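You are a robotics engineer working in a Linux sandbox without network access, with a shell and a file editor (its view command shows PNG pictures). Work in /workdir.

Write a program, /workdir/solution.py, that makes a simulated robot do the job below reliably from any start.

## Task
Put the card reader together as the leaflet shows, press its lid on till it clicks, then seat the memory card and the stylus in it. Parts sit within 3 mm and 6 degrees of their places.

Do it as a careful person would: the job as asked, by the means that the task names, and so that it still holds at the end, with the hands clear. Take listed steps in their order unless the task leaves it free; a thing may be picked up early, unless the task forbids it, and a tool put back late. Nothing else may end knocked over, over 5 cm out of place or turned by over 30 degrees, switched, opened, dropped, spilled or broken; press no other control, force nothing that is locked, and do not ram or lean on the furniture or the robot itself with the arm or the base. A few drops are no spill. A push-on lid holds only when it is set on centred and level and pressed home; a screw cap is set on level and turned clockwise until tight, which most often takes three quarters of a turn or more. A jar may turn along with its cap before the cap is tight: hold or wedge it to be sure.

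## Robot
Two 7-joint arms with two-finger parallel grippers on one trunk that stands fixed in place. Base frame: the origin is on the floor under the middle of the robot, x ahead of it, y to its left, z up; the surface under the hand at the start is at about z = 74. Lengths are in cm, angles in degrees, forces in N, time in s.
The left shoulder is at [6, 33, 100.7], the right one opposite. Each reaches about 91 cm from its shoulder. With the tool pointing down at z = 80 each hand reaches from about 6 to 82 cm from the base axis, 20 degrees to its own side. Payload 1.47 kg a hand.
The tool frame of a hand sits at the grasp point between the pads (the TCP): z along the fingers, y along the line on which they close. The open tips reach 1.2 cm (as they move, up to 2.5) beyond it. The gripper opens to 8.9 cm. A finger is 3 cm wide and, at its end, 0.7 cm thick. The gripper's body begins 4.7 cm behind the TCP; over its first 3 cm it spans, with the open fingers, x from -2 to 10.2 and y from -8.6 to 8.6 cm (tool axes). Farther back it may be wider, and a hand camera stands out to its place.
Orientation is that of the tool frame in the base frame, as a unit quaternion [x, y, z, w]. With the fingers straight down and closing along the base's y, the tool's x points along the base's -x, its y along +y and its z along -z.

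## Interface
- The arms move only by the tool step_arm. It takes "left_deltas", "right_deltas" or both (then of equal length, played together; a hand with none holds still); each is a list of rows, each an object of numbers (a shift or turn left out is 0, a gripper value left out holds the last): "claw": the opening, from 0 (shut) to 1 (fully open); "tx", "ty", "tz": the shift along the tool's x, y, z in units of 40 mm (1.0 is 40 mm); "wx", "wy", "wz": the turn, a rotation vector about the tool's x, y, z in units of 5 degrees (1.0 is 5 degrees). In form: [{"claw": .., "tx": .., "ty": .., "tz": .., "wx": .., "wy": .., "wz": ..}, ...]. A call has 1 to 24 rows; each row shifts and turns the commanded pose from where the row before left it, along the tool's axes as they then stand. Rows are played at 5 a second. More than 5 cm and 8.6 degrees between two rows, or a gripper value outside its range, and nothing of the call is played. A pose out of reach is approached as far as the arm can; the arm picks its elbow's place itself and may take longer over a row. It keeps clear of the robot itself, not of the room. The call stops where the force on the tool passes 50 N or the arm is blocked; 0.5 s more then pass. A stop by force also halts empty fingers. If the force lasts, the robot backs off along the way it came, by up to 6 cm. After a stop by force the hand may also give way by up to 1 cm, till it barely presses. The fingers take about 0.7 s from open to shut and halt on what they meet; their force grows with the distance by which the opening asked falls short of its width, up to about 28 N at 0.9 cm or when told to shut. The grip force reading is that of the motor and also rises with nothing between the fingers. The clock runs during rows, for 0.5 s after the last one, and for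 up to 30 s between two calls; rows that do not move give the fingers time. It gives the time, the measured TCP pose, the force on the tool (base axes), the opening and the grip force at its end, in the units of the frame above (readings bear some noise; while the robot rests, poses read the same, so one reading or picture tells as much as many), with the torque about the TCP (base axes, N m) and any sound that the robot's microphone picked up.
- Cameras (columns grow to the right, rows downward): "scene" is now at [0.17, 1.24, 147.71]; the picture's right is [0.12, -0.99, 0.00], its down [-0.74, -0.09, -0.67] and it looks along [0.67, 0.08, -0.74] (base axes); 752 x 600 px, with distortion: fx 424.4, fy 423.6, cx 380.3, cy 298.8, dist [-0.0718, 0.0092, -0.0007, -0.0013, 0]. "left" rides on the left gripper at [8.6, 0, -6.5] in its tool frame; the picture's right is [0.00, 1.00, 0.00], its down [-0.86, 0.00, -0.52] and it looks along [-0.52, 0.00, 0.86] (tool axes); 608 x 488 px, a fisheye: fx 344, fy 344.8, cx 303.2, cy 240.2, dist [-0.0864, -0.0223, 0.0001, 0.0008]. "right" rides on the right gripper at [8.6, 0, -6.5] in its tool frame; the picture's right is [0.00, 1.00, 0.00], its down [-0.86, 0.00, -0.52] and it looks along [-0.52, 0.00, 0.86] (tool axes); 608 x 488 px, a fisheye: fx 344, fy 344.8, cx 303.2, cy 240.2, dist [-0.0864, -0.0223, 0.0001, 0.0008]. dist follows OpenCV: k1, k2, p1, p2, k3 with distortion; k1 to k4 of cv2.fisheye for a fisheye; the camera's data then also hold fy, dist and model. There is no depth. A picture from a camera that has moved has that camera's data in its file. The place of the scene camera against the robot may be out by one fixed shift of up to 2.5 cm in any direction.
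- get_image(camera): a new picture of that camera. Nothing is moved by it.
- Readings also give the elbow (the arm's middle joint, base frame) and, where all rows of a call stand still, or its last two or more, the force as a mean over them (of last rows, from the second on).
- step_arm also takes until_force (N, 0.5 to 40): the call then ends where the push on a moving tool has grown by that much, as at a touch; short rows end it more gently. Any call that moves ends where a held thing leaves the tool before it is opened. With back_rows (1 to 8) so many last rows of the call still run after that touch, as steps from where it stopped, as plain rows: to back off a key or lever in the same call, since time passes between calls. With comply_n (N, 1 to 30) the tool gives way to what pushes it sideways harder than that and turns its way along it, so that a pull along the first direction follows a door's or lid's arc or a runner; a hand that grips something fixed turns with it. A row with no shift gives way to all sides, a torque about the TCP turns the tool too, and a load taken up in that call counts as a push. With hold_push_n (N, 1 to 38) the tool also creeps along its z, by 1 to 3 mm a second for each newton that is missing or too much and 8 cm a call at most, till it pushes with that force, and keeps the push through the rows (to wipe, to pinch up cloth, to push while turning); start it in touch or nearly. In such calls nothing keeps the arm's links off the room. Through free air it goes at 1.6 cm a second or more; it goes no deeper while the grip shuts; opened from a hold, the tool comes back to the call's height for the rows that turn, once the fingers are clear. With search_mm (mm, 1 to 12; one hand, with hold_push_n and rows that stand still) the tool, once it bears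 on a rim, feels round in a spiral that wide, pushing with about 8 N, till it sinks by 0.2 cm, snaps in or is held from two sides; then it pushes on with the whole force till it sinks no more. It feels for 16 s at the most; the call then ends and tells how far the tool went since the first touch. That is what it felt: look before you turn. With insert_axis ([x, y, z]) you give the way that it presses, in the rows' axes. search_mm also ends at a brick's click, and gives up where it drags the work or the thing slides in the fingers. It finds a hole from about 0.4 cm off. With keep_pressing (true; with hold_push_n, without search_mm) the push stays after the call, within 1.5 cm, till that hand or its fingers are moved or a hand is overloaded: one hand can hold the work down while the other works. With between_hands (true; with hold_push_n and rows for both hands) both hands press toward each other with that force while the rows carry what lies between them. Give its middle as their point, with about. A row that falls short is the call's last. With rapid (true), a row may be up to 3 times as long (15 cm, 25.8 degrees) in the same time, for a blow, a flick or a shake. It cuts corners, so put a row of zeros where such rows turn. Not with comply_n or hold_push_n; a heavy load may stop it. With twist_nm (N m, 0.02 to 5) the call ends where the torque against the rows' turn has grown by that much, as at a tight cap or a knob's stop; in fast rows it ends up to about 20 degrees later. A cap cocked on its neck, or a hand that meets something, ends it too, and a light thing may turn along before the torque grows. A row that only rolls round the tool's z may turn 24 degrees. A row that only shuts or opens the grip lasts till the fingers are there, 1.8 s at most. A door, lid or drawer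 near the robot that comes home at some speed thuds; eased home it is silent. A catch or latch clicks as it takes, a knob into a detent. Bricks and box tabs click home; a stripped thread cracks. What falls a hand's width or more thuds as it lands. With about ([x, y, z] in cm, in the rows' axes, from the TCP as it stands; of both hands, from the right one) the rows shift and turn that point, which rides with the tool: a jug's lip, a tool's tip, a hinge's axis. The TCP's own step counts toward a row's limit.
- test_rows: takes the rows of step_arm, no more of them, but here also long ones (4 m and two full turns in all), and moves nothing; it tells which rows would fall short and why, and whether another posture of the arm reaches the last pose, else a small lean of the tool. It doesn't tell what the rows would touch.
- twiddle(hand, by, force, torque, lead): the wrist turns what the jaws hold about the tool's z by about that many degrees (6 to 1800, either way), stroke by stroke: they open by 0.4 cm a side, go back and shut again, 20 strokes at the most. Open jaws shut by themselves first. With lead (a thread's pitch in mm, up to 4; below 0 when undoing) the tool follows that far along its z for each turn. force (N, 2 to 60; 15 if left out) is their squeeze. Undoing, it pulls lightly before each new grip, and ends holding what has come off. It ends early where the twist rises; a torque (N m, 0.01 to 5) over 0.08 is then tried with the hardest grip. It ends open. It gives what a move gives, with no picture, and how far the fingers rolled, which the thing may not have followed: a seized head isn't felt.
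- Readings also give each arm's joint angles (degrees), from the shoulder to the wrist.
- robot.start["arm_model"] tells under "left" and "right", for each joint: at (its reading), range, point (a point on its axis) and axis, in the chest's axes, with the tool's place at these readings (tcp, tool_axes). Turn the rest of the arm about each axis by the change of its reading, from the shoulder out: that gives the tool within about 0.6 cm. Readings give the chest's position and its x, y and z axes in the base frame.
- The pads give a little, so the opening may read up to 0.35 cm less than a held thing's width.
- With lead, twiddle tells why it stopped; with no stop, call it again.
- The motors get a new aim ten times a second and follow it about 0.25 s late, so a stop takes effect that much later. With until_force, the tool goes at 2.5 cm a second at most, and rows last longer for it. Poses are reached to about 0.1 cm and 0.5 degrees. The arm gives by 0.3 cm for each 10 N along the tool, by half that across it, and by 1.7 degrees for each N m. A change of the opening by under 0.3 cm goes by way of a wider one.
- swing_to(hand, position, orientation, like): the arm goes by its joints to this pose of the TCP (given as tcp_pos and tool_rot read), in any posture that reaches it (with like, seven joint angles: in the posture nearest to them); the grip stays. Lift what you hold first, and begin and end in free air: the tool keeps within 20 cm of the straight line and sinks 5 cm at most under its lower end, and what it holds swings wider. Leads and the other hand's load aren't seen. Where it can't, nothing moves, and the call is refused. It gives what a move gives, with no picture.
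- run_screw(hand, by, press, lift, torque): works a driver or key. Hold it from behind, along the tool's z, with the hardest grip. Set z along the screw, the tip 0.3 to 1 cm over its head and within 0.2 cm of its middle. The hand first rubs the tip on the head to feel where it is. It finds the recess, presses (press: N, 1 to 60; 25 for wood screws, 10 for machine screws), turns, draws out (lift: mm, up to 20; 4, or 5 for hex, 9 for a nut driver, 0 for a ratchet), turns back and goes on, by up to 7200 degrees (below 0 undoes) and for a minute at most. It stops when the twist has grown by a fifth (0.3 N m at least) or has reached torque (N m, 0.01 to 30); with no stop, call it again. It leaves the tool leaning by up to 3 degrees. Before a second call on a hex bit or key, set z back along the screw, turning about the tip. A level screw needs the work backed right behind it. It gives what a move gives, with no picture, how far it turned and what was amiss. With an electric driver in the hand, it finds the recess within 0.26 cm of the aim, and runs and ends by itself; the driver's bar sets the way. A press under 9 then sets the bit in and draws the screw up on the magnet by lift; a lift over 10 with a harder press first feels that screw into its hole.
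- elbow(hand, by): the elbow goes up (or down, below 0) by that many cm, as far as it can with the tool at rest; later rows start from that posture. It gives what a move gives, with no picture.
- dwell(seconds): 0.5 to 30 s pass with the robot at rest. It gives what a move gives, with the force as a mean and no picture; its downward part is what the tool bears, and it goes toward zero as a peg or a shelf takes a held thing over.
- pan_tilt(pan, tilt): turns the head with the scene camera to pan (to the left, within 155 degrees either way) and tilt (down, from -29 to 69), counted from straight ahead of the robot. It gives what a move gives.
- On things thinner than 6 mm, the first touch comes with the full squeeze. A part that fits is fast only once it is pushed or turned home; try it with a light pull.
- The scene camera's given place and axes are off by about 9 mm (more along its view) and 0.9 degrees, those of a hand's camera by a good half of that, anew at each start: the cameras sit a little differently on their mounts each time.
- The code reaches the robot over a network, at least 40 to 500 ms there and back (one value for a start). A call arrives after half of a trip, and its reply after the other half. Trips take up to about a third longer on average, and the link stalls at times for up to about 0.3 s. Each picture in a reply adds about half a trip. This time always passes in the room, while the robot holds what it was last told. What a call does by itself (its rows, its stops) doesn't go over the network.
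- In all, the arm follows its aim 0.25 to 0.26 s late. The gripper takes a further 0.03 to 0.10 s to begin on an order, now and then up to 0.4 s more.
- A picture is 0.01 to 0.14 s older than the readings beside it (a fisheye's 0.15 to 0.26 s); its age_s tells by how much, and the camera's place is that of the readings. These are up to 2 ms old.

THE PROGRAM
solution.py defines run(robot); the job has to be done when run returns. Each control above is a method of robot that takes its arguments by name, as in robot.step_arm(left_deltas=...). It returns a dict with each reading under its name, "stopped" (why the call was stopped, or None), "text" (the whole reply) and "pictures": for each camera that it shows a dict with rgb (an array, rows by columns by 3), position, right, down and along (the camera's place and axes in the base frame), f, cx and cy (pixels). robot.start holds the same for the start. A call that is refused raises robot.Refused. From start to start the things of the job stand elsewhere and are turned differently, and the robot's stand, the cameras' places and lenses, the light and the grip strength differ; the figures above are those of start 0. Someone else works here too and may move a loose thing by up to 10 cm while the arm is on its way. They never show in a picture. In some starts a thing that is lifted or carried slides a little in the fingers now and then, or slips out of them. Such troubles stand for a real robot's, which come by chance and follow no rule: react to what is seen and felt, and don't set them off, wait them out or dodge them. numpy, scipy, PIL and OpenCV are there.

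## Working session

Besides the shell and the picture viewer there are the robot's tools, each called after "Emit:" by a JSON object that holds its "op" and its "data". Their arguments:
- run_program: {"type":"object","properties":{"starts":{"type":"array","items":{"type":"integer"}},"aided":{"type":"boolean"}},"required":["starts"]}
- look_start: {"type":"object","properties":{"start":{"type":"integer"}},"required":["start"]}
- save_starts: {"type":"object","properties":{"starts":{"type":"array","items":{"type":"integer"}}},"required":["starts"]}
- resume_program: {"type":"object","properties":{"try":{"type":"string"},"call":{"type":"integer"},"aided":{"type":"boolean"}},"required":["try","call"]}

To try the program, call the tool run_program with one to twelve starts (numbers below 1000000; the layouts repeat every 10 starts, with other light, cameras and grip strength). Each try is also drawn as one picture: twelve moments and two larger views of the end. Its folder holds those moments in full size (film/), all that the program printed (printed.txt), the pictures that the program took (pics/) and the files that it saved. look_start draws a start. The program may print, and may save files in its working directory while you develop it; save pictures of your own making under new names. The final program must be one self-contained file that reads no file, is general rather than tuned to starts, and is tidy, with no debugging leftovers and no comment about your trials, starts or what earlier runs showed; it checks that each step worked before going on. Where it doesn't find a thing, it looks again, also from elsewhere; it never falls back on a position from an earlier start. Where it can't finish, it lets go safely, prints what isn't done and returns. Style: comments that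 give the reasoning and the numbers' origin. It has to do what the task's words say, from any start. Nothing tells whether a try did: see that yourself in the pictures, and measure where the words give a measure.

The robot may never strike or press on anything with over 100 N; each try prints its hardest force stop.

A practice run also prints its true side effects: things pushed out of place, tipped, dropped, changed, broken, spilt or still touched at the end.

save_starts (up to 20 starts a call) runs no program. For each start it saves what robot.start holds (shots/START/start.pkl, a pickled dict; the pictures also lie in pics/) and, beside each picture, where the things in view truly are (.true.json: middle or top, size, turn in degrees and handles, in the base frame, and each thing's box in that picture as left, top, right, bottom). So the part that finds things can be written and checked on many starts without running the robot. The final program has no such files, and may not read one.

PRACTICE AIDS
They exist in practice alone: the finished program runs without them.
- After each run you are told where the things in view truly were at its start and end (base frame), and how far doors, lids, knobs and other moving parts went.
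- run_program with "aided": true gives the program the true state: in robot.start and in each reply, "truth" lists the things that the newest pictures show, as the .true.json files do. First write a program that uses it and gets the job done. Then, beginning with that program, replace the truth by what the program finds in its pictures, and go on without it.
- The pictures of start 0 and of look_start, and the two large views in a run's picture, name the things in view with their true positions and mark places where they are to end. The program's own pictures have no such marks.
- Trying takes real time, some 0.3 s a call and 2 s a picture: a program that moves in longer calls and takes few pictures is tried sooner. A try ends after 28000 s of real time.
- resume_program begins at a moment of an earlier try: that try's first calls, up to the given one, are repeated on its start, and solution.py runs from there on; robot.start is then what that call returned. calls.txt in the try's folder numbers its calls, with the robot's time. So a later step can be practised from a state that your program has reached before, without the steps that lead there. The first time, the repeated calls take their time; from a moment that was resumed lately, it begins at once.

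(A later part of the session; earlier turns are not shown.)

```bash
cd /workdir; cat src/40_arm.py src/50_grasps.py
```

```text
# ---------------------------------------------------------------------------
# Room for the hand, and the reach of the arm
# ---------------------------------------------------------------------------
class Relief:
    """The height of all that stands on the table, on a grid of 1 mm.

    It is also kept widened by 1.5, 4.5 and 10 mm: for the least room that a
    finger needs, for ample room, and for the coarser points on the hand's body.
    """
    CORNER, CELL, SIZE = np.array([10.0, -75.0]), 0.1, (1500, 1150)

    def __init__(self, things, without=()):
        layers = []
        for shape, p in scene_of(things, without):
            for solid in shape.solids:
                a, b = apply(p, solid.edges[:, 0]), apply(p, solid.edges[:, 1])
                points = np.vstack([a + share * (b - a) for share in np.linspace(0, 1, 25)])
                z = points[:, 2]
                levels = np.linspace(z.min(), z.max(), min(25, int(np.ptp(z) / 0.2) + 2))
                layers += [(top, cv2.convexHull(self.cells(points[z >= low])))
                           for low, top in zip(levels, levels[1:])]
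        self.bare = np.full(self.SIZE, TABLE, np.float32)
        for top, outline in sorted(layers, key=lambda layer: layer[0]):
            cv2.fillConvexPoly(self.bare, outline, top)
        self.tight, self.ample, self.wide = (
            cv2.dilate(self.bare, cv2.getStructuringElement(cv2.MORPH_ELLIPSE, (n, n)))
            for n in (3, 9, 21))

    def cells(self, points):
        cells = np.round((points[..., :2] - self.CORNER) / self.CELL).astype(np.int32)
        return np.clip(cells, 0, np.array(self.SIZE[::-1], np.int32) - 1)

    def room(self, heights, poses, points):
        """For each pose, how far the lowest of the points stays above what is under it."""
        least = np.zeros(len(poses))
        for i in range(0, len(poses), 500):
            some = poses[i:i + 500].astype(np.float32)
            world = points.astype(np.float32) @ some[:, :3, :3].transpose(0, 2, 1)
            world += some[:, None, :3, 3]
            cells = self.cells(world)
            least[i:i + 500] = (world[..., 2] - heights[cells[..., 1], cells[..., 0]]).min(1)
        return least


def posture(shoulder, poses):
    """Stretch (cm), wrist bend and wrist twist (degrees) and wrist height for tool poses.

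    From the arm's model: upper arm 29.8 cm, forearm 35.1 cm with its axis 12.7 degrees
    under it, and a wrist 24.7 cm behind the TCP and 7.6 cm beside the tool's axis. The
    elbow is taken to be straight above the line from shoulder to wrist.
    """
    x, z = poses[..., :3, 0], poses[..., :3, 2]
    behind = poses[..., :3, 3] - 24.7 * z - shoulder
    wrist = behind
    for _ in range(4):
        stretch = norm(wrist, -1)
        along = unit(wrist)
        under = unit(along * along[..., 2:] - UP)
        cosine = (stretch ** 2 + 35.1 ** 2 - 29.8 ** 2) / (2 * 35.1 * stretch)
        droop = (np.arccos(np.clip(cosine, -1, 1)) + np.radians(12.7))[..., None]
        forearm = along * np.cos(droop) + under * np.sin(droop)
        beside = unit(forearm - z * (forearm * z).sum(-1, keepdims=True))
        wrist = behind - 7.6 * beside
    bend = np.degrees(np.arccos(np.clip((forearm * z).sum(-1), -1, 1)))
    # A wrist above the tool's axis that has flipped over counts as bent the other way.
    bend *= np.where((np.cross(forearm, z) * np.cross(along, -UP)).sum(-1) < -0.1, -1, 1)
    twist = np.degrees(np.arctan2(-(np.cross(beside, x) * z).sum(-1), (beside * x).sum(-1)))
    return norm(wrist, -1), bend, twist, wrist[..., 2] + shoulder[2]


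def strain(shoulder, poses):
    """A cost for how near the arm is to its limits in these poses; beyond them it is infinite."""
    stretch, bend, twist, height = posture(shoulder, poses)
    # Straight, the arm spans 64.9 cm; the last joint stops at 175 degrees, and the arm's
    # own choice of elbow moves that by up to 20; at no bend the wrist locks.
    fine = (stretch < 64.0) & (np.abs(twist) < 158) & (bend > 20) & (bend < 150)
    fine &= (height > TABLE + 12) & (stretch > 25)
    cost = (np.maximum(stretch - 59, 0) / 5) ** 2 + (np.maximum(np.abs(twist) - 140, 0) / 25) ** 2
    return np.where(fine, cost + (np.maximum(45 - bend, 0) / 25) ** 2, np.inf)


def attitude(yaw, lean=(0, 0, 0)):
    """The tool turned by yaw about the vertical, then leant by a rotation vector."""
    return spin(lean) @ rz(yaw) @ DOWN


def yaw_and_lean(p):
    lean = least_turn(-UP, p[:3, 2])
    return heading(-lean.T @ p[:3, 0]), turn_vector(lean)


def between(a, b, share):
    turn = turn_vector(b[:3, :3] @ a[:3, :3].T)
    return pose(a[:3, 3] + share * (b[:3, 3] - a[:3, 3]), spin(share * turn) @ a[:3, :3])


def line(a, b, step, turn_step=7.0):
    """Poses from a to b, evenly spaced."""
    shift, turn = norm(b[:3, 3] - a[:3, 3]), norm(turn_vector(b[:3, :3] @ a[:3, :3].T))
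    count = max(1, int(np.ceil(max(shift / step, turn / turn_step))))
    return [between(a, b, share) for share in np.arange(1, count + 1) / count]


def leg(a, b, turn, pace, relief, points):
    """Poses from a to b: up, across and down, just high enough for the points to clear all by 1.5 cm."""
    (yaw0, lean0), (_, lean1) = yaw_and_lean(a), yaw_and_lean(b)
    start, shift = a[:3, 3], (b - a)[:3, 3]
    count = int(max(norm(shift) / pace, (abs(turn) + norm(lean1 - lean0)) / 7.5)) + 1
    fine = np.array([pose(start + s * shift, attitude(yaw0 + s * turn, lean0 + s * (lean1 - lean0)))
                     for s in np.linspace(0, 1, 5 * count + 1)])
    needed = fine[:, 2, 3] + 1.5 - relief.room(relief.wide, fine, points)
    path = fine[::5].copy()
    # A straight slope will do where it is clear all along; else the way is level.
    if (needed > fine[:, 2, 3]).any():
        path[:, 2, 3] = np.maximum(path[:, 2, 3], needed.max())
    return line(a, path[0], 2.5) + list(path[1:]) + line(path[-1], b, 1.5)


class Trouble(Exception):
    """A step went wrong in a way that calls for a new look and a new plan."""


class Arm:
    """One arm with its gripper and camera."""
    # With the second joint at 0, the first and third lie on one axis. There the arm can trade
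    # turns between them almost without moving, so that is where it waits.
    HOME_JOINTS = [-32, 0, 0, 116, 0, 64, -90]

    def __init__(self, robot, side):
        self.robot, self.side = robot, side
        self.sign = 1 if side == 'left' else -1
        self.home = pose([45.9, 57.9 * self.sign, 97.3], attitude(122 * self.sign))
        self.clicks = 0  # how many the microphone has picked up
        self.read(robot.start)
        self.aim = self.tcp.copy()  # rows add up on the commanded pose, which no reading gives
        axes = np.array(robot.start['chest axes'])
        self.shoulder = robot.start['chest position'] + robot.start['arm_model'][side]['point'][0] @ axes
        self.mount = Mount()
        given = View(robot.start['pictures'][side], self.mount).given
        self.camera_on_tool = pose((inverse(self.tcp) @ given)[:3, 3], ry(-31.05) @ rz(90))
        self.load = None  # the name of what it holds, and its pose in the tool's frame
        self.width = 0.0  # of what it holds, between the pads

    def read(self, reply):
        self.reply = reply
        self.tcp = pose(reply[f'{self.side}_tcp_pos'],
                        Rotation.from_quat(reply[f'{self.side}_tool_rot']).as_matrix())
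        self.opening = float(np.clip(reply[f'{self.side}_grip_width'], 0, FULL_OPENING))
        self.joints = reply[f'{self.side}_joint angles']
        self.twist = self.sign * self.joints[6]
        self.clicks += any(sound in reply.get('text', '') for sound in ('snap', 'click'))

    def play(self, poses, opening=None, **options):
        """Goes through the poses, one a row. Returns why it ended early or short, if it did."""
        length = norm(np.diff([p[:3] for p in [self.aim] + poses], axis=0) * [20, 20, 20, 1], (1, 2)).sum()
        for first in range(0, len(poses), 24):
            rows = []
            for p in poses[first:first + 24]:
                step = inverse(self.aim) @ p
                values = np.r_[step[:3, 3] / 4, turn_vector(step[:3, :3]) / 5]
                rows.append(dict(zip(('tx', 'ty', 'tz', 'wx', 'wy', 'wz'), values.tolist())))
                if opening is not None:
                    rows[-1]['claw'] = float(np.clip(opening / FULL_OPENING, 0, 1))
                self.aim = p
            self.read(self.robot.step_arm(**{f'{self.side}_deltas': rows}, **options))
            astray = (norm(self.tcp[:3, 3] - self.aim[:3, 3]) > 1.0
                      or norm(turn_vector(self.tcp[:3, :3].T @ self.aim[:3, :3])) > 4
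                      or 'out of reach' in self.reply['text'])
            if self.reply['stopped'] or astray or 'hold_push_n' in options:
                self.aim = self.tcp.copy()
                return self.reply['stopped'] or ('fell short' if astray else None)
        # By chance, long moves land up to 3 mm off and short ones about 0.6 mm. So it is
        # the short ones that tell a lasting gap between the commanded and the true pose.
        if 0.05 < length < 4.5:
            self.aim = between(self.aim, self.tcp, 0.6)
        return None

    def move(self, target, step=1.0, **options):
        return self.play(line(self.aim, target, step), **options)

    def grip(self, opening):
        self.play([self.aim] * 3, opening)

    def holds(self):
        """The pads give, so that a held thing's width may read up to 0.35 cm short."""
        return self.opening > max(self.width - 0.45, 0.05)

    def points(self, opening=None):
        """Points on the hand and on its load, while the fingers go to another opening."""
        widths = sorted([self.opening, self.opening if opening is None else opening])
        points = list(hand_points(*np.round(widths, 1)))
        if self.load:
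            points.append(apply(self.load[1], SHAPES[self.load[0]].points[::3]))
        return np.vstack(points)

    def raise_elbow(self):
        with contextlib.suppress(self.robot.Refused):  # it is on top already
            self.read(self.robot.elbow(hand=self.side, by=30))

    def unwind(self):
        """At home: takes back the turns that the shoulder gathers on its ways."""
        if abs(self.joints[2]) > 20 and not self.load:
            near = shifted(self.home, [0, -3 * self.sign, 0])  # a swing needs somewhere to go
            with contextlib.suppress(self.robot.Refused):  # then the old posture has to do
                self.read(self.robot.swing_to(
                    hand=self.side, position=near[:3, 3].tolist(), like=self.HOME_JOINTS,
                    orientation=Rotation.from_matrix(near[:3, :3]).as_quat().tolist()))
                self.aim = self.tcp.copy()

    def travel(self, target, relief, opening=None):
        """Goes to a pose. An elbow that has swung aside brings the shoulder to its stops."""
        for _ in range(3):
            stopped = self.play(self.way_to(target, relief, opening), opening)
            if stopped not in (None, 'fell short'):
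                break
            if stopped or abs(self.joints[2]) > 60 and target is not self.home:
                self.raise_elbow()
            if not stopped:
                return
        raise Trouble(f'the {self.side} arm did not arrive: {stopped}')

    def way_to(self, target, relief, opening):
        """Poses that lead to a target over all that stands in the way."""
        def swing(a, b):
            return heading(b - self.shoulder) - heading(a - self.shoulder)

        def toll(way):
            way = np.array(way)
            return way[:, 2, 3].max() + 100 * (posture(self.shoulder, way)[0] > 64.4).mean()

        start, end, points = self.aim[:3, 3], target[:3, 3], self.points(opening)
        (yaw0, lean0), (yaw1, lean1) = yaw_and_lean(self.aim), yaw_and_lean(target)
        pace = 3.0 if self.load else 4.2
        # Turn the way round that keeps the last joint off its stop.
        turn = posture(self.shoulder, target)[2] - self.twist + swing(start, end)
        turn += wrap(yaw1 - yaw0 - turn)
        way = leg(self.aim, target, turn, pace, relief, points)
        if toll(way) > max(start[2], end[2]) + 8:
            # The camera would swing over something tall: draw back, and turn where there is room.
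            near = np.array([46, (start[1] + end[1]) / 2, TABLE + 12])
            first, last = swing(start, near), swing(near, end)
            stops = [self.aim, pose(near, attitude(yaw0 + first, lean0)),
                     pose(near, attitude(yaw1 - last, lean1)), target]
            detour = [p for a, b, by in zip(stops, stops[1:], (first, turn - first - last, last))
                      for p in leg(a, b, by, pace, relief, points)]
            way = min(way, detour, key=toll)
        return way + [target] * 2  # two rows more, to come to rest

    def look(self):
        """A picture from the hand's camera, with the fingers marked as hiding part of it."""
        view = View(self.robot.get_image(camera=self.side)['pictures'][self.side], self.mount)
        view.tool = view.given @ inverse(self.camera_on_tool)
        opening = round(self.opening, 2)
        view.hand = [(finger_shape(opening), view.tool), (knuckle_shape(opening), view.tool)]
        return view


def calibrate(views):
    """Finds how a hand's camera really sits, from its open fingers in these views."""
    # In the lightest pixels of all the pictures, only the fingers stay dark.
    view, mount = copy.copy(views[0]), views[0].mount
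    view.show(np.max([v.image for v in views], 0))
    fingers, view.hand = Guess(*view.hand[0], [0.001] * 6), view.hand[1:]
    axes = view.camera[:3, :3]
    shifts = np.vstack([grid(1.6, 1.6, 0.16) + z * UP for z in np.arange(-2.8, 2.9, 0.2)])
    found = best_pose([view], fingers.shape, [fingers.pose], shifts @ axes.T, gap=4)[1]
    mount.error = mount.error @ pose((fingers.pose - found)[:3, 3] @ axes)
    # The fingers' model is rougher than the fit takes it to be, by about a factor of three.
    mount.certainty = fit([fingers], [view], (8, 4, 2, 2), mounts=[mount])[6:, 6:] / 9


def recalibrate(views, things):
    """Refines the cameras' seats and the things together: all pictures must agree on them."""
    guesses = {}
    for name in things.keys() - {'leaflet'}:
        flat = laid_flat(name, things[name])
        guesses[name] = (Guess(SHAPES[name], things[name], [1, 1, 1, 5, 5, 5]) if flat is None
                         else Guess(SHAPES[name], flat, FLAT))
    fit(list(guesses.values()), views, (4, 2, 1.5), scene_of(things, guesses),
        {view.mount: None for view in views}, 200)
    things.update({name: guess.pose for name, guess in guesses.items()})


# ---------------------------------------------------------------------------
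# Grasps, and plans that lead from where a part lies to where it belongs
# ---------------------------------------------------------------------------
# Pairs of faces to hold a part by: their middle, the axis across them, the width between
# them, their half sizes, and by how many degrees the fingers may come off the part's top.
ACROSS = {'x': rz(90), 'y': np.eye(3), 'z': rx(90)}
FACES = {
    'shell': [((0, 0, 0.8), 'y', 5.0, (2.0, 0.4), 45)],
    'board': [((-0.2, 1.2, 0.95), 'y', 0.78, (1.5, 0.63), 45),
              ((-0.2, 1.2, 0.95), 'x', 3.0, (0.39, 0.63), 45)],
    'battery': [((0, 0, 0.9), 'y', 2.8, (1.2, 0.9), 180), ((0, 0, 0.9), 'x', 2.4, (1.4, 0.9), 180),
                ((0, 0, 0.9), 'z', 1.8, (1.2, 1.4), 180)],
    'sleeve': [((0, 0, 1.4), 'y', 1.1, (0, 1.4), 180), ((0, 0, 1.4), 'z', 2.8, (0.35, 0.5), 0)],
    'button': [((0, 0, 1.05), 'y', 1.28, (0, 1.05), 180), ((0, 0, 1.1), 'z', 2.2, (0.35, 0.45), 0)],
    'pipe': [((0, 0, 1.2), 'y', 0.98, (0, 1.1), 180), ((0, 0, 1.2), 'z', 2.4, (0.3, 0.35), 0)],
    'lid': [((0, 0, 1.6), 'y', 5.6, (2.0, 0.8), 45)],
    'card': [((0, 0, 1.6), 'y', 0.21, (1.2, 1.6), 60), ((0, 0, 1.6), 'x', 2.4, (0.1, 1.6), 105)],
    'stylus': [((0, 0, 6.18), 'y', 2.05, (1.12, 0.72), 120), ((0, 0, 6.18), 'x', 2.75, (0.75, 0.72), 120),
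               ((0, 0, 4.42), 'y', 1.37, (0.6, 0.6), 105), ((0, 0, 4.42), 'x', 1.37, (0.6, 0.6), 105),
               ((0, 0, 3.45), 'z', 6.9, (0.2, 0.2), 180)],
}
DEPTHS = np.r_[0.28, 0.36, np.arange(0.5, 2.4, 0.18)]  # of the finger tips past a face's near edge
GAP = 0.35  # between each pad and the part before the fingers close
PINCH = 6.0  # the cost of a pinch, which is for when no other grasp will do


class Grasps:
    """The ways to hold a part: the tool's pose in the part's frame, the width and a cost."""

    def __init__(self, name):
        shape = SHAPES[name]
        found = []
        for middle, axis, width, (a, b), slant in FACES[name]:
            frame = pose(middle, ACROSS[axis])
            face = np.unique(np.stack(np.meshgrid(np.linspace(-a, a, 21), [0.0], np.linspace(-b, b, 21)),
                                      -1).reshape(-1, 3), axis=0)
            beside = apply(inverse(frame), np.vstack([shape.points, shape.corners]))
            beside = beside[np.abs(beside[:, 1]) > width / 2 + 0.04]
            tip = tip_depth(width)
            for angle in range(-slant, min(slant + 1, 180), 15):
                rot = ry(angle) @ DOWN
                flat, rest = face @ rot, beside @ rot
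                for aside, depth in itertools.product(np.arange(-5, 6) * 0.4, DEPTHS):
                    at = np.array([aside, 0, flat[:, 2].min() + depth - tip])
                    cost = self.cost(flat - at, rest - at, width)
                    if name in ROUND:  # the other hand's camera must see some of it under the fingers
                        cost += 1.2 * max(1.3 - (flat[:, 2].max() - at[2] - tip), 0) * (axis == 'y')
                    if np.isfinite(cost):
                        found += [(frame @ pose(rot @ at, rot @ rz(flip)), width, cost + 0.1 * abs(aside))
                                  for flip in ((0,) if name in ROUND and axis == 'y' else (0, 180))]
        if name == 'card':
            found += [(tool, 2.4, PINCH) for tool in self.pinches()]
        self.poses, self.widths, self.costs = (np.array(column) for column in zip(*found))

    @staticmethod
    def pinches():
        """Ways to take a card that lies flat: by its edges, with a corner of each finger tip."""
        for side, flip, (angle, at) in itertools.product(
                (1, -1), (0, 180), ((90, 1.6), (70, 1.6), (110, 1.6), (45, 2.8), (35, 2.8), (25, 2.8))):
            rot = ACROSS['x'] @ ry(side * angle) @ DOWN @ rz(flip)
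            corner = [-1.52 * np.sign(np.round(side * rot[1, 0], 3)), 0, tip_depth(2.4)]
            # Planned 1.3 mm over what the card lies on; the rest of the way is felt.
            yield pose([0, 0.025 * side, at] - rot @ corner, rot)

    @staticmethod
    def cost(face, rest, width):
        """A grasp is the better, the deeper and longer the face lies between the pads."""
        tip, h = tip_depth(width), width / 2 + GAP
        x, y, z = np.abs(rest[:, 0]), np.abs(rest[:, 1]), rest[:, 2]
        if ((x < 1.62) & (y < h + 0.84) & (z < tip + 0.2)
                | (x < 0.85) & (y < h + 1.52) & (z < tip - 0.86) | (x < 2) & (z < tip - 3.6)).any():
            return np.inf
        inside = np.minimum(PAD - np.abs(face[:, 0]), tip - face[:, 2])
        if inside.max() < 0.2:
            return np.inf
        span = norm(np.ptp(face[inside > 0.05], axis=0))
        return 0.8 / min(inside.max(), 1.2) + 1.0 / np.clip(span, 0.1, 2.0)


grasps_of = functools.lru_cache(None)(Grasps)


def hand_costs(arms, tools, width, relief, watched):
    """For each arm and tool pose, a cost of holding something this wide there.

    watched: the other hand is to look on from its own side.
    """
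    tilt = np.degrees(np.arccos(np.clip(-tools[:, 2, 2], -1, 1)))
    roll = np.degrees(np.arcsin(np.clip(np.abs(tools[:, 2, 1]), 0, 1)))
    # The finger tips' lowest corner is a quick first test against the table.
    lowest = tools[:, 2, 3] + tip_depth(width) * tools[:, 2, 2] - 1.52 * np.abs(tools[:, 2, 0])
    costs = np.full((len(arms), len(tools)), np.inf)
    some = np.flatnonzero((tilt < 68) & (roll < 30) & (lowest > TABLE + 0.08))
    tools = tools[some]
    cost = np.array([strain(arm.shoulder, tools) for arm in arms])
    cost += (tilt[some] / 40) ** 2 + (roll[some] / 20) ** 2
    tips, links, body = hand_points(width, width + 2 * GAP)
    if watched:
        # It looks best along the line on which these fingers close.
        cost += 0.7 * tools[:, 0, 1] ** 2
        sideways = body[::3] @ tools[:, 1, :3].T
        for row, arm in zip(cost, arms):
            row[(arm.sign * sideways).min(0, initial=0) < -8] = np.inf
    for heights, points, need, price in ((relief.wide, body, 0.8, np.inf),
                                         (relief.tight, tips, 0.08, np.inf),
                                         (relief.ample, links, 0.3, np.inf),
                                         (relief.ample, tips, 0.25, 0.6)):
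        left = np.flatnonzero(np.isfinite(cost).any(0))
        cost[:, left[relief.room(heights, tools[left], points) < need]] += price
    costs[:, some] = cost
    return costs


def grasp_costs(name, p, arms, relief, watched=False, failed=()):
    """For each arm and grasp: the least cost of holding a part that lies at p, and the tool's pose.

    failed: tool poses in which a grasp has gone wrong; those like them cost more.
    """
    grasps, turns = grasps_of(name), p @ np.array(SYMMETRIES[name])
    if name in REVERSIBLE and abs(p[2, 2]) < 0.7:
        turns = np.vstack([turns, end_over_end(name, turns)])
    tools = (turns[:, None] @ grasps.poses).reshape(-1, 4, 4)
    widths = np.tile(grasps.widths, len(turns))
    costs = np.zeros((len(arms), len(tools)))
    for width in np.unique(widths):
        costs[:, widths == width] = hand_costs(arms, tools[widths == width], width, relief, watched)
    for tool in failed:
        costs += 3 * np.exp(-norm((tools - tool)[:, :3] * [1, 1, 1, 0.5], (1, 2)) ** 2)
    costs = costs.reshape(len(arms), len(turns), -1)
    tools = tools.reshape(len(turns), -1, 4, 4)
    return costs.min(1), tools[costs.argmin(1), np.arange(tools.shape[1])]


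class Move:
    """One pick and set-down: the arm, the grasp and its width, the part's first and last pose."""

    def __init__(self, name, arms, here, there, more=0.0, final=False):
        grasps = grasps_of(name)
        total = here[0] + there[0] + grasps.costs
        k, g = np.unravel_index(total.argmin(), total.shape)
        self.cost = total[k, g] + 2.0 + more  # each move is one more chance to drop the part
        self.arm, self.width, self.final = arms[k], grasps.widths[g], final
        self.grasp, self.pinch = grasps.poses[g], grasps.costs[g] == PINCH
        self.start, self.goal = (end[1][k, g] @ inverse(self.grasp) for end in (here, there))


def rests_at(name, spot):
    """The ways in which a part can be put down at a spot on the table."""
    return [resting(name, rz(yaw) @ rest, spot) for rest in RESTS[name] for yaw in range(0, 360, 30)
            if yaw == 0 or name not in ROUND or abs(rest[2, 2]) < 0.5]


def plan(name, p, goals, spot, arms, relief, failed, direct=True):
    """The first move of the cheapest way from p to one of the (pose, added cost) goals, or None.

    Where no one grasp serves at both ends, or no direct way is wanted, the way leads
    through one or two rests on the table at the free spot.
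    """
    here = grasp_costs(name, p, arms, relief, failed=failed)
    if not np.isfinite(here[0]).any():
        return None
    ends = [(grasp_costs(name, goal, arms, relief, name != 'shell'), more) for goal, more in goals]

    def cheapest(moves):
        return min(moves, key=lambda move: move.cost)

    def finish(start):
        return cheapest(Move(name, arms, start, end, more, True) for end, more in ends)

    moves = [finish(here)] if direct else []
    if not moves or moves[0].cost > 8:
        rests = [grasp_costs(name, rest, arms, relief) for rest in rests_at(name, spot)]
        to_go = [finish(rest).cost for rest in rests]
        to_go = [min([cost] + [Move(name, arms, rest, other, more).cost
                               for other, more in zip(rests, to_go) if more < cost - 2])
                 for rest, cost in zip(rests, to_go)]
        # A part that is only in the way may go to a rest with no known way on.
        moves += [Move(name, arms, here, rest, more if direct else min(more, 30))
                  for rest, more in zip(rests, to_go)]
    return cheapest(moves) if np.isfinite(cheapest(moves).cost) else None
```

```bash
cd /workdir; cat src/60_cell.py; cat dev/debug.py
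```

```text
# ---------------------------------------------------------------------------
# Keeping track of the things on the table
# ---------------------------------------------------------------------------
# Things that are easy to tell come first; what they cover is not searched for the rest.
SEARCH_ORDER = HOLDERS + ('lid', 'battery', 'board', 'button', 'pipe', 'card', 'sleeve', 'stylus',
                          'shell')
# Table points for the two hands to look at; a picture from 24 cm covers about 40 by 30 cm.
SURVEY = [(48, 32), (48, 8), (72, 10), (72, 34), (48, -28), (50, -6), (74, -6), (74, -28)]
CLOSER_SURVEY = [(36, 20), (60, 22), (60, 46), (82, 22), (84, 4), (36, -16), (62, -16), (60, -42),
                 (84, -18)]
AROUND = [(3, 6), (-7, 0), (3, -6)]  # seen from three sides, a thing seldom glares in more than one


def nearest_alike(name, p, like):
    """Of the poses that look the same as p, the one that is turned least against another."""
    if name in REVERSIBLE and p[:3, 2] @ like[:3, 2] < 0:
        p = end_over_end(name, p)
    if name in ROUND:
        return pose(p[:3, 3], least_turn(like[:3, 2], p[:3, 2]) @ like[:3, :3])
    return max((p @ turn for turn in SYMMETRIES[name]),
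               key=lambda q: np.trace(q[:3, :3].T @ like[:3, :3]))


class Cell:
    """The two arms and what is known of the table."""

    def __init__(self, robot):
        self.robot = robot
        self.arms = [Arm(robot, 'left'), Arm(robot, 'right')]
        self.things = {}  # the pose of each thing, as last seen
        self.lost = set(SEARCH_ORDER)  # things whose pose is unknown or no longer to be trusted
        self.seated = []  # the parts of the reader so far
        self.vain_searches = collections.Counter()

    def other(self, arm):
        return self.arms[1 - self.arms.index(arm)]

    def standing(self, *without):
        """The things that are not in a hand."""
        held = tuple(arm.load[0] for arm in self.arms if arm.load)
        return {name: p for name, p in self.things.items() if name not in without + held}

    def relief(self, *without):
        return Relief(self.standing(*without))

    def park(self, arm):
        """Out to the side and up, clear of the other arm and of the scene camera's view."""
        if norm(arm.aim[:3, 3] - arm.home[:3, 3]) > 4:
            arm.travel(arm.home, self.relief())
            arm.unwind()

    def look_at(self, point, distance=24):
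        """A picture of a table point, by the nearer empty hand and as much from above as may be."""
        point = np.array([point[0], point[1], TABLE])
        arm = min((arm for arm in self.arms if not arm.load), key=lambda a: -a.sign * point[1])
        self.park(self.other(arm))
        outward = unit(np.cross(point - arm.shoulder, UP))
        tools, costs = [], []
        for yaw, slope in itertools.product(range(0, 360, 30), range(0, 61, 10)):
            ray = spin(slope * outward) @ -UP
            rot = least_turn(attitude(yaw) @ FREE_SIGHT, ray) @ attitude(yaw)
            tools.append(pose(point - distance * ray - rot @ arm.camera_on_tool[:3, 3], rot))
            costs.append((slope / 20) ** 2 + abs(wrap(yaw - yaw_and_lean(arm.aim)[0])) / 200)
        tools, relief = np.array(tools), self.relief()
        costs += strain(arm.shoulder, tools)
        costs[relief.room(relief.wide, tools, arm.points(FULL_OPENING) * 1.1) < 3] = np.inf
        if not np.isfinite(costs.min()):
            return []
        arm.travel(tools[costs.argmin()], relief, FULL_OPENING)
        return [arm.look()]

    def survey(self):
        """The first look round: the leaflet to keep clear of, the cameras' seats, then all parts."""
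        for arm in self.arms:
            self.park(arm)
        leaflet = find_leaflet(View(self.robot.get_image(camera='scene')['pictures']['scene'], Mount()))
        if leaflet is not None:
            self.things['leaflet'] = leaflet
        views = [view for point in SURVEY for view in self.look_at(point)]
        for arm in self.arms:
            calibrate([view for view in views if view.mount is arm.mount])
        if leaflet is not None:
            self.things['leaflet'] = refine_leaflet(leaflet, views)
        self.review(views)
        recalibrate(views, self.things)
        self.review(views)

    def search(self, name):
        """Looks for a thing where it was last seen or glimpsed, then all over the table."""
        views = []
        for points, distance in (([], 0), (SURVEY, 24), (CLOSER_SURVEY, 20)):
            if points:
                views += [view for point in points for view in self.look_at(point, distance)]
                self.review(views)
            if name in self.lost and name in self.things:
                middle = centre_of(name, self.things[name])[:2]
                close = [view for aside in AROUND for view in self.look_at(middle + aside, 20)]
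                self.review(close)
                views += close
            if name not in self.lost:
                return
        self.vain_searches[name] += 1
        if name not in self.seated:
            self.things.pop(name, None)
        raise Trouble(f'the {name} is nowhere to be seen')

    def review(self, views):
        """Looks in new pictures for the lost things, and checks the known parts against them."""
        lost = set(self.lost)
        self.find_again(lost, views)  # first, since one of them may now hide a known part
        if self.seated:
            self.follow_reader(views)
        for name in STEPS:
            if name in self.standing(*lost):
                self.check(name, views)
        self.find_again(self.lost - lost, views)

    def find_again(self, names, views):
        for name in SEARCH_ORDER:
            if name in names and name not in self.seated:
                guess = find(name, views, self.standing(*self.lost))
                if guess and guess.agreement > SEEN:
                    self.lost.discard(name)
                if guess and (name in STEPS or name not in self.lost):
                    self.things[name] = guess.pose  # of a part, even a glimpse tells where to look

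    def check(self, name, views):
        """Measures a part again, if it is in sight, and notes whether it has left its place."""
        near = sharpest(views, centre_of(name, self.things[name]), self.things, name, 2)
        if not near or self.covered(name) or name in self.seated and name in ('shell', self.landmark()):
            return
        guess = measure(name, self.things[name], near, self.standing())
        if guess.in_sight < 30:
            return
        if guess.agreement > SEEN:
            self.things[name] = guess.pose
        elif guess.agreement < GLIMPSED:
            self.lost.add(name)
        if name in self.seated and (name in self.lost or not self.in_seat(name, slack=2)):
            self.seated.remove(name)

    def covered(self, name):
        """Whether this is a part of the reader with the lid over it, even if askew."""
        return (name in self.seated and STEPS.index(name) < STEPS.index('lid')
                and 'lid' in self.standing(*self.lost - {*self.seated}) and self.misfit('lid')[0] < 6.5)

    def landmark(self):
        """The part by which the reader is best told."""
        return next((name for name in ('lid', 'board', 'shell') if name in self.seated), None)

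    def move_reader(self, name, p):
        """Takes all of the reader along to a new pose of one of its parts, flat on the table."""
        was = self.things[name]
        turn = rz(heading(p[:3, 0]) - heading(was[:3, 0]))
        change = pose([*p[:2, 3], was[2, 3]], turn) @ pose(-was[:3, 3])
        for part in self.seated:
            self.things[part] = change @ self.things[part]

    def follow_reader(self, views):
        """Finds the reader again, should it have been pushed."""
        name = self.landmark()
        if self.covered(name):
            return self.lost.discard(name)
        near = sharpest(views, centre_of(name, self.things[name]), self.things, name, 2)
        guess = measure(name, self.things[name], near, self.standing()) if near else None
        if guess and guess.agreement < SEEN + 0.1 or name in self.lost:
            self.lost.add(name)
            guess = find(name, views, self.standing(*self.seated, *self.lost))
        if guess and guess.agreement > SEEN:
            self.move_reader(name, guess.pose)
            self.lost.discard(name)
        return None

    def seat(self, name):
        host, at, _ = SEATS[name]
        return pose(apply(self.things[host], at), rz(heading(self.things[host][:3, 0])))

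    def misfit(self, name):
        """How far a part is from its seat: sideways and upward (cm), tilted and turned (degrees)."""
        p = self.things[name]
        off = inverse(nearest_alike(name, self.seat(name), p)) @ p
        shift = centre_of(name, off) - SHAPES[name].centre
        return norm(shift[:2]), shift[2], angle_between(off[:3, 2], UP), abs(heading(off[:3, 0]))

    def in_seat(self, name, slack=1):
        """Within two thirds of the task's 3 mm; parts lean in their play by nearly its 6 degrees."""
        return (np.abs(self.misfit(name)) < slack * np.array([0.2, 0.2, 6, 4.5])).all()

    def free_spot(self, wish, room, *without):
        """The spot nearest to a wish, in easy reach of both hands, with that much room round it."""
        spots = grid(9, 24, 1.0) + [49, 0, TABLE]
        points = np.vstack([apply(p, shape.points[::5]) for shape, p in scene_of(self.standing(*without))])
        free = np.array([norm(points[:, :2] - spot[:2], 1).min() for spot in spots])
        return spots[np.argmin(norm(spots[:, :2] - wish[:2], 1) + 4 * np.maximum(room - free, 0))]


# ======================= development only =======================
import pickle, traceback, time
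np.set_printoptions(precision=2, suppress=True, linewidth=170)
LOG, JOB, _print = [], [], print
OUT = open('notes.txt', 'w')
def note(*a):
    s = ' '.join(str(x) for x in a); LOG.append(('note', s)); OUT.write('[%d] %s\n' % (JOB[0].robot.n if JOB else 0, s)); OUT.flush()
def print(*a):
    _print(*a); note('!!', *a)
def pstr(p): return '%s y%.1f t%.1f' % (p[:3, 3], heading(p[:3, 0]), angle_between(p[:3, 2], UP))
def dstr(a, b):
    d = inverse(a) @ b
    return 'mm%s deg%s' % (np.round(10 * d[:3, 3], 1), np.round(turn_vector(d[:3, :3]), 1))
class Tap:
    def __init__(s, robot): s.r = robot; s.start = robot.start; s.Refused = robot.Refused; s.n = 0; s.truth = {}
    def __getattr__(s, k):
        f = getattr(s.r, k)
        def call(**kw):
            r = f(**kw); s.n += 1
            for t in r.get('truth') or []: s.truth[t['name']] = t
            LOG.append(('call', s.n, k, {a: (b if not a.endswith('deltas') else len(b)) for a, b in kw.items()}, {a: b for a, b in r.items() if a != 'pictures'}))
            odd = [l for l in r['text'].split('\n') if ('out of reach' in l or not l.startswith(('time_s', 'left', 'right', 'chest', 'head pan', 'stopped', 'age_s'))) and l.strip()]
            if k in ('elbow', 'swing_to'): note('   ', k, kw['hand'], r[kw['hand'] + '_joint angles'])
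            if odd and k != 'get_image': note('   TEXT', odd)
            opt = {a: b for a, b in kw.items() if a in ('until_force', 'hold_push_n', 'search_mm')}
            if r.get('stopped') or 'hold_push_n' in opt:
                side = 'left' if 'left_deltas' in kw else 'right'
                note('   stop', opt, np.array(r[side + '_tcp_pos']), 'F', r[side + '_wrist_force'], 'w', r[side + '_grip_width'], (r.get('stopped') or '').split(';')[0].replace('the force on the tool changed by as much as was asked', 'touch'))
            return r
        return call
_look = Arm.look
def look(s):
    v = _look(s); v.n = s.robot.n; v.side = s.side
    pic = dict(rgb=cv2.imencode('.png', v.rgb)[1], given=v.given, tool=v.tool, error=v.mount.error, focal=v.focal, middle=v.middle, dist=v.dist, n=v.n, side=v.side,
               hand=[(float(np.abs(s.corners[:, 1]).max()), p) for s, p in v.hand[::2]])
    LOG.append(('view', pic, {k: p.copy() for k, p in JOB[0].things.items()}, s.load, list(JOB[0].seated), set(JOB[0].lost)))
    return v
Arm.look = look
def dump(): pickle.dump(LOG, open('log.pkl', 'wb'))
def watch(cls, name, before=None, after=None):
    f = getattr(cls, name)
    def g(s, *a, **k):
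        if before: before(s, *a, **k)
        t = time.process_time(); r = f(s, *a, **k); s.dt = time.process_time() - t
        if after: after(s, r, *a, **k)
        return r
    setattr(cls, name, g)
def truth(s, n):
    t = next((t for k, t in s.robot.truth.items() if n in k), None)
    return t and 'TRUE %s y%s t%s' % (t['centre'], t['yaw'], t.get('tilt'))
def _things(s):
    note('things', '; '.join('%s %s' % (n, pstr(p)) for n, p in s.things.items() if n in STEPS))
    note('   lost', s.lost, 'cpu %.0f' % s.dt)
watch(Job, 'survey', None, lambda s, r: (_things(s), note('mounts', *[np.r_[a.mount.error[:3, 3], turn_vector(a.mount.error[:3, :3])] for a in s.arms])))
watch(Job, 'advance', lambda s, n: note('== advance', n, 'lost', s.lost, 't %.0f' % s.arms[0].reply['time_s']))
watch(Job, 'search', lambda s, n: note('search', n), lambda s, r, n: note('  found', pstr(s.things[n]), centre_of(n, s.things[n]), truth(s, n), 'cpu %.0f' % s.dt))
watch(Job, 'plan', None, lambda s, r, n, direct=True, without=(): note('plan', n, without or '', None if r is None else (r.arm.side, 'w%.2f' % r.width, 'cost %.1f' % r.cost, 'final' * r.final, 'tilt %.0f->%.0f' % (angle_between((r.start @ r.grasp)[:3, 2], -UP), angle_between((r.goal @ r.grasp)[:3, 2], -UP)), 'goal ' + pstr(r.goal)), 'cpu %.0f' % s.dt))
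watch(Job, 'pick', None, lambda s, r, n, m: note('picked', n, pstr(s.things[n]), 'w %.2f' % m.arm.opening, 'vs plan', dstr(inverse(m.grasp), m.arm.load[1])))
def _pre_sight(s, arm): s.was = (arm.load[1].copy(), s.things['shell'].copy())
watch(Job, 'sight', _pre_sight, lambda s, r, arm: note(' sight held', dstr(s.was[0], arm.load[1]), 'reader', dstr(s.was[1], s.things['shell']), 'home', (r @ s.target(arm))[:3, 3]))
watch(Job, 'insert', None, lambda s, r, arm, g: note(' inserted at', arm.tcp[:3, 3]))
watch(Job, 'set_down', None, lambda s, r, arm, g: note('set down; goal', pstr(g), 'lost', s.lost))
watch(Job, 'inspect', None, lambda s, r, n, arm: note('inspect', n, r, np.array(s.misfit(n)), 'lost', s.lost, 'seated', s.seated))
watch(Job, 'press_lid', None, lambda s, r, arm: note('pressed lid', arm.clicks))
watch(Job, 'beside', None, lambda s, r, arm, home: note(' beside', (inverse(home) @ r)[:3, 3], 'cpu %.1f' % s.dt))
watch(Job, 'watch', None, lambda s, r, h, tool, pt, *more: note(' watcher', s.other(h).aim[:3, 3] - pt, 'tool y', tool[:3, 1], 'twist %.0f %.0f' % (h.twist, s.other(h).twist)))
watch(Job, 'make_room', lambda s, n, d: note('make room', n, d))
watch(Job, 'unload', lambda s, arm: note('unload'))
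_fit = fit
def fit(guesses, views, *a, **k):
    r = _fit(guesses, views, *a, **k)
    import sys
    who = sys._getframe(1).f_code.co_name
    if who in ('sight', 'inspect', 'inspect_lid', 'set_down'):
        names = {id(v): k for k, v in SHAPES.items()}
        note('  fit', who, ' '.join('%s %.2f/%d' % (names[id(g.shape)], g.agreement, g.in_sight) for g in guesses))
    return r
_init = Job.__init__
def _new(s, robot): JOB.append(s); _init(s, robot)
Job.__init__ = _new
_run = run
def run(robot):
    t = time.time()
    try: (globals().get('experiment') or _run)(Tap(robot))
    except Exception: print(traceback.format_exc())
    finally: _print('calls', JOB[0].robot.n, 'real %.0f' % (time.time() - t), 'cpu %.0f' % time.process_time()); dump()
```

```bash
cd /workdir; sed -n 1,290p src/70_job.py
```

```text
# ---------------------------------------------------------------------------
# The job
# ---------------------------------------------------------------------------
WORK_SPOT = np.array([46.0, 0.0])  # here both hands reach the reader with any turn of the wrist
TOUCH = 3.0  # N; the force reading's noise stays under 2 N
SLIDES_HOME = {'card': 1.3}  # let go this far above its seat, it is guided the rest of the way
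MOST_TRIES = 20  # moves and searches for one part; one to three do when nothing goes wrong


class Job(Cell):
    """Moves the parts, and checks each move."""

    def __init__(self, robot):
        super().__init__(robot)
        self.failed = []  # poses of the tool in which a grasp has gone wrong
        self.pressed = False  # whether the lid has been pressed since it was last picked up

    def close_views(self, arm, tool, opening):
        """Pictures from over a grasp and from two sides of it, for a part's height and its marks."""
        above = raised(shifted(tool, -2 * tool[:3, 2]), 2.5)
        relief, views = self.relief(), []
        for sides in ([(6, 0, 0), (-6, 0, 0)], [(0, 6, 0), (0, -6, 0)], [(0, 0, 0)]):
            spots = np.array([raised(above @ pose(by), up) for up in (0, 2, 4, 7, 10) for by in sides])
            cost = strain(arm.shoulder, spots) + norm(spots[:, :3, 3] - above[:3, 3], 1)
            cost[relief.room(relief.wide, spots, arm.points(opening)) < 1] = np.inf
            if np.isfinite(cost.min()) or len(sides) == 1:
                arm.travel(spots[cost.argmin()], relief, opening)
                views.append(arm.look())
        return views

    def pick(self, name, move):
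        """Looks closely at a part, then grips it as planned."""
        arm, planned = move.arm, move.start
        self.park(self.other(arm))
        self.failed.append(planned @ move.grasp)  # until it has worked
        views = self.close_views(arm, planned @ move.grasp, min(move.width + 4, FULL_OPENING))
        others = scene_of(self.standing(name))
        start = best_pose(views, SHAPES[name], [planned], grid(1.2, 1.2, 0.08), others, toll=0.05)[1]
        guess = measure(name, start, views, self.things, (8, 4, 2, 1.5))
        if guess.agreement < SEEN:
            self.lost.add(name)
            raise Trouble(f'the {name} is not where it was')
        found = nearest_alike(name, right_way_round(name, guess.pose, views, others), planned)
        self.things[name] = found
        if norm(apply(found, SHAPES[name].corners) - apply(planned, SHAPES[name].corners), 1).max() > 0.7:
            self.failed.pop()
            raise Trouble(f'the {name} lies differently from what was thought')

        grasp = found @ move.grasp
        target = grasp @ inverse(views[-1].tool) @ arm.tcp
        arm.travel(raised(target, 2.5), self.relief(), move.width + 2 * GAP)
        self.lost.add(name)  # from here on the fingers may have moved it
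        self.seated = [part for part in self.seated if part != name]
        stopped = arm.move(target, 0.3, until_force=TOUCH + 1)
        for _ in range(2):
            if not stopped and norm(arm.tcp[:3, 3] - target[:3, 3]) > 0.1:
                stopped = arm.play([target] * 2, until_force=TOUCH + 1)
        if stopped and arm.tcp[2, 3] > target[2, 3] + 0.2:
            raise Trouble(f'the fingers met something on their way to the {name}')
        if move.pinch and not stopped:
            arm.move(raised(target, -0.4), 0.05, until_force=TOUCH)
        arm.width = move.width
        arm.grip(0)
        if not arm.holds() or arm.opening > move.width + 0.3:
            arm.grip(arm.opening + 2 * GAP + move.width * (not arm.holds()))
            raise Trouble(f'the fingers missed the {name}')
        arm.load = (name, inverse(grasp) @ raised(found, target[2, 3] - arm.tcp[2, 3]))
        self.lost.discard(name)
        self.failed.pop()
        self.pressed &= name != 'lid'

    def lift(self, arm):
        """Slowly out of whatever the part stands in."""
        if arm.move(raised(arm.aim, 1.5), 0.4):
            raise Trouble(f'the {arm.load[0]} did not come up')

    def release(self, arm):
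        name, in_hand = arm.load
        self.things[name] = arm.tcp @ in_hand
        arm.load = None
        arm.grip(arm.width + 2 * GAP)
        clear = raised(arm.aim, 2.4)  # the deepest grasp
        arm.play(line(arm.aim, clear, 0.4))
        arm.play([raised(clear, 1.5)] * 4, min(arm.width + 4, FULL_OPENING))

    def watch(self, holder, tool, *points):
        """Sets the idle hand's camera to look aslant at points, clear of the holder's way to a pose.

        The holder's own camera can't tell how a part slides or pivots between the pads;
        this one can, if it looks partly along the line on which they close.
        """
        arm, relief = self.other(holder), self.relief()
        own, middle = arm.points(FULL_OPENING), np.mean(points, 0)
        body = holder.points(min(holder.width + 4, FULL_OPENING))
        ends = (holder.aim, tool, raised(holder.aim, 3), raised(tool, 4))
        busy = np.vstack([apply(p, body) for p in ends + (between(*ends[2:], 0.5),)])
        tree = KDTree(busy)
        screens = [KDTree(busy[norm(busy - point, 1) > 6]) for point in points]
        options = []
        for bearing, distance in itertools.product(range(30, 166, 15), (24, 28, 33)):
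            rot = rz(bearing * arm.sign + 180) @ ry(-32) @ DOWN
            eye, _, along = (pose(rot=rot) @ arm.camera_on_tool)[:3, [3, 1, 2]].T
            place = pose(middle - distance * along - eye, rot)
            place = raised(place, max(1.5 - relief.room(relief.wide, place[None], own)[0], 0))
            hidden = [screen.query(np.linspace(point, place[:3, 3] + eye, 18)[3:])[0].min() < 2
                      for point, screen in zip(points, screens)]
            cost = (strain(arm.shoulder, place) + (distance - 24) / 5 + abs(bearing - 100) / 100
                    + 6 * max(0.65 - abs(along @ tool[:3, 1]), 0) + 3 * np.mean(hidden)
                    - (norm(place[:3, 3] - arm.aim[:3, 3]) < 1.5))
            # The points lie up to 3 cm apart, so 4 cm between them leave about 3 cm of air.
            if tree.query(apply(place, own))[0].min() > 4 and np.isfinite(cost):
                options.append((cost, place))
        if not options:
            raise Trouble('the other hand has no place to look on from')
        place = min(options, key=lambda option: option[0])[1]
        if norm(place[:3, 3] - arm.aim[:3, 3]) > 1.5:
            if norm(arm.aim[:3, 3] - middle) < 28:  # not straight past the holder
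                self.park(arm)
            arm.travel(place, relief, FULL_OPENING)

    def both_views(self, arm):
        own, side = arm.look(), self.other(arm).look()
        side.hand += own.hand
        # The two arms' ideas of the room differ by a few millimetres; a fit may take that out.
        side.mount = Mount(side.mount.error, 0.15, 0.2)
        return [own, side]

    def held_guess(self, arm, views, others):
        """Where the held part is. Between flat pads it can only slide, or pivot about their axis.

        Mostly it does neither, and little of it is in sight. So a slide, and still more a
        pivot, is believed only where it accounts for plainly more edges.
        """
        name, in_hand = arm.load
        shape, tool = SHAPES[name], views[0].tool
        pivot = pose([0, 0, tip_depth(arm.width) - 0.6])
        ranked = []
        for angles, reach, slack, handicap in (([0], 0.16, 0.7, 1.0), ([0], 0.96, 0.7, 1.1),
                                               ([0, -5, 5, -10, 10, -17, 17, -25, 25], 0.96, 4, 1.2)):
            poses = [tool @ pivot @ pose(rot=ry(a)) @ inverse(pivot) @ in_hand for a in angles]
            slides = grid(reach, reach, 0.08) @ (tool[:3, :3] @ rx(90)).T
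            p = best_pose(views, shape, poses, slides, others, 1.5, toll=0.06)[1]
            guess = Guess(shape, p, [0.2, 0.1, 0.2, 0.7, slack, 1], tool[:3, :3])
            fit([guess], views, (3, 1.5), others)
            # A point that is missed counts against a pose half as much as a found one for it.
            ranked.append((guess.in_sight * (1.5 * guess.agreement - 0.5 * handicap) / handicap, guess))
        return max(ranked, key=lambda entry: entry[0])[1]

    def reader_guesses(self, name, views, others):
        """Guesses for the parts of the reader by which a part's seat is found, the surest first."""
        names = [self.landmark()] + [SEATS[name][0]] * (SEATS[name][0] != self.landmark())
        was = self.things[names[0]]
        others = others + scene_of(self.standing(names[0], name))
        turns = [was @ pose(rot=rz(a)) for a in (0, -3, 3)]
        self.move_reader(names[0], best_pose(views, SHAPES[names[0]], turns, grid(0.7, 0.7, 0.07),
                                             others, 1.5, toll=0.1)[1])
        return {n: Guess(SHAPES[n], self.things[n], [0.2, 0.2, 0.1, 0.3, 0.3, 3]) for n in names}

    def adopt_reader(self, guesses):
        first = next(iter(guesses))
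        if guesses[first].agreement < 0.3:
            self.lost.add(self.landmark())
            raise Trouble('the reader is not where it was')
        self.move_reader(first, guesses[first].pose)
        for name, guess in guesses.items():
            if guess.agreement > 0.3:
                self.things[name] = guess.pose

    def sight(self, arm):
        """Measures the held part and the reader, with both hands' cameras at once."""
        name = arm.load[0]
        views = self.both_views(arm)
        held = self.held_guess(arm, views, scene_of(self.standing()))
        hosts = self.reader_guesses(name, views, [(held.shape, held.pose)])
        fit([held, *hosts.values()], views, (4, 2, 1.5), scene_of(self.standing(*hosts)),
            [views[1].mount])
        self.adopt_reader(hosts)
        if held.agreement < 0.25:
            raise Trouble(f'the {name} is not to be made out in the hand')
        arm.load = (name, inverse(views[0].tool) @ held.pose)
        if name == 'lid':  # once it has snapped on, nothing under it can be put right
            self.check_reader(views, [(held.shape, held.pose)])
            if self.still_to_do()[0] != name:
                raise Trouble(f'the {self.still_to_do()[0]} has left its seat')
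        # From the camera's idea of the tool's pose to the arm's own, which the moves go by.
        return arm.tcp @ inverse(views[0].tool)

    def target(self, arm):
        """The tool's pose that puts the held part in its seat."""
        name, in_hand = arm.load
        held, seat = arm.tcp @ in_hand, self.seat(name)
        if name == 'stylus' and abs(heading(seat[:3, :3].T @ held[:3, 0])) > 20:
            seat = pose(seat[:3, 3], rz(heading(held[:3, 0])))  # it is turned once it is in
        return nearest_alike(name, seat, held) @ inverse(in_hand)

    def can_seat(self, arm):
        """Whether the arm reaches, and the fingers have room, with the part held as it now is."""
        tool, relief = raised(self.target(arm), SLIDES_HOME.get(arm.load[0], 0))[None], self.relief()
        points = np.vstack(hand_points(arm.width, arm.width))
        stretch, _, twist, _ = posture(arm.shoulder, tool[0])
        return stretch < 64.4 and abs(twist) < 165 and relief.room(relief.bare, tool, points)[0] > -0.15

    def beside(self, arm, home):
        """A pose like home, but low over the table next to the reader.

        There the part shows against the plain table, and neither it nor the fingers hide
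        the reader from the hand's camera.
        """
        name, in_hand = arm.load
        relief, reader = self.relief(), self.things['shell']
        part = apply(home @ in_hand, SHAPES[name].points[::7])
        shifts = np.vstack([grid(13, 13, 1.0) + (TABLE + height - part[:, 2].min()) * UP
                            for height in (1.5, 3, 5)])
        outside = np.abs(apply(inverse(reader), part + shifts[:, None])[..., :2]) - [4.8, 2.8]
        gap = norm(np.maximum(outside, 0), -1).min(1)
        places = np.array([shifted(home, shift) for shift in shifts])
        eyes = (places @ arm.camera_on_tool)[:, :3, 3]
        cost = strain(arm.shoulder, places) + 0.15 * norm(shifts, 1) + 0.5 * shifts[:, 2]
        for point in (reader[:3, 3], self.seat(name)[:3, 3]):
            cost += (np.degrees(np.arccos(unit(point - eyes) @ home[:3, :3] @ FREE_SIGHT)) / 28) ** 2
        cost += np.where(gap > 0.5, np.maximum(3 - gap, 0), 10)
        order = np.argsort(cost)[:500]
        clear = order[relief.room(relief.wide, places[order], arm.points()) > 1.0]
        return places[clear[0]] if len(clear) else raised(home, 4)

    def insert(self, arm, goal):
        """Carries the held part to its seat and lowers it in. Looks again if it doesn't go in."""
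        name = arm.load[0]
        entry = SEATS[name][2]
        home = raised(goal, self.seat(name)[2, 3] - goal[2, 3]) @ inverse(arm.load[1])
        self.park(self.other(arm))
        stand_by = self.beside(arm, home)
        arm.travel(stand_by, self.relief())
        self.watch(arm, home, centre_of(name, stand_by @ arm.load[1]), goal[:3, 3] + entry * UP)
        for doubt in (0.08, 0.15):
            home = self.sight(arm) @ self.target(arm)
            if not self.can_seat(arm):
                raise Trouble(f'the {name} has slid too far in the fingers')
            arm.travel(raised(home, entry + 0.7), self.relief())
            if self.feel_in(arm, home, entry, doubt):
                break
            self.lift(arm)
            arm.travel(stand_by, self.relief())
        else:
            self.lost.add(self.landmark())  # a close look may show what is in the way
            raise Trouble(f'the {name} does not go in')
        if arm.tcp[2, 3] - home[2, 3] > 0.1 and name != 'lid':
            arm.move(raised(arm.aim, home[2, 3] - arm.aim[2, 3] - 0.4), 0.1, until_force=8)

    @staticmethod
    def feel_in(arm, home, entry, doubt):
        """Lowers the part till it touches; while that is on the rim, tries the next likeliest spot.

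        The clearances, 0.3 to 0.8 mm, are no wider than the cameras' doubt and the arm's
        scatter. Sliding on the rim under load would drag the reader, so it lifts each time.
        """
        spots = grid(0.4, 0.4, 0.02)
        chance = np.exp(-0.5 * (norm(spots, 1) / doubt) ** 2)
        for _ in range(8):
            aim = shifted(home, spots[chance.argmax()])
            over = raised(aim, entry + 0.3)
            start = raised(arm.aim, max(over[2, 3] - arm.aim[2, 3], 0))
            arm.play(line(arm.aim, start, 0.3) + line(start, over, 0.2)
                     + line(over, raised(aim, -0.3), 0.1), until_force=TOUCH)
            if not arm.holds():
                raise Trouble(f'the {arm.load[0]} left the fingers')
            off = (arm.tcp - home)[:3, 3]
            if off[2] < entry - 0.3:
                return True
            chance *= 1 - 0.8 * np.exp(-0.5 * (norm((spots - off)[:, :2], 1) / 0.06) ** 2)
        return False

    def turn_in_seat(self, arm):
        """Turns the stylus in its sleeve, the way round that keeps the last joint off its stop."""
        name, in_hand = arm.load
        held = arm.tcp @ in_hand
        turn = wrap(heading(self.seat(name)[:3, 0]) - heading(held[:3, 0]))
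        if abs(arm.twist + turn) > 180:
            turn -= 360 * np.sign(turn)
        angles = np.linspace(0, turn, int(abs(turn) / 6) + 2)
        arm.play([pose(held[:3, 3], rz(a) @ held[:3, :3]) @ inverse(in_hand) for a in np.r_[angles, turn]])

    def inspect(self, name, arm):
        """Looks with both cameras whether a part, let go of, is in its seat and the rest still are."""
        views = self.both_views(arm)
        if name == 'lid':
            return self.inspect_lid(views)
        hosts = self.reader_guesses(name, views, [(SHAPES[name], self.things[name])])
```

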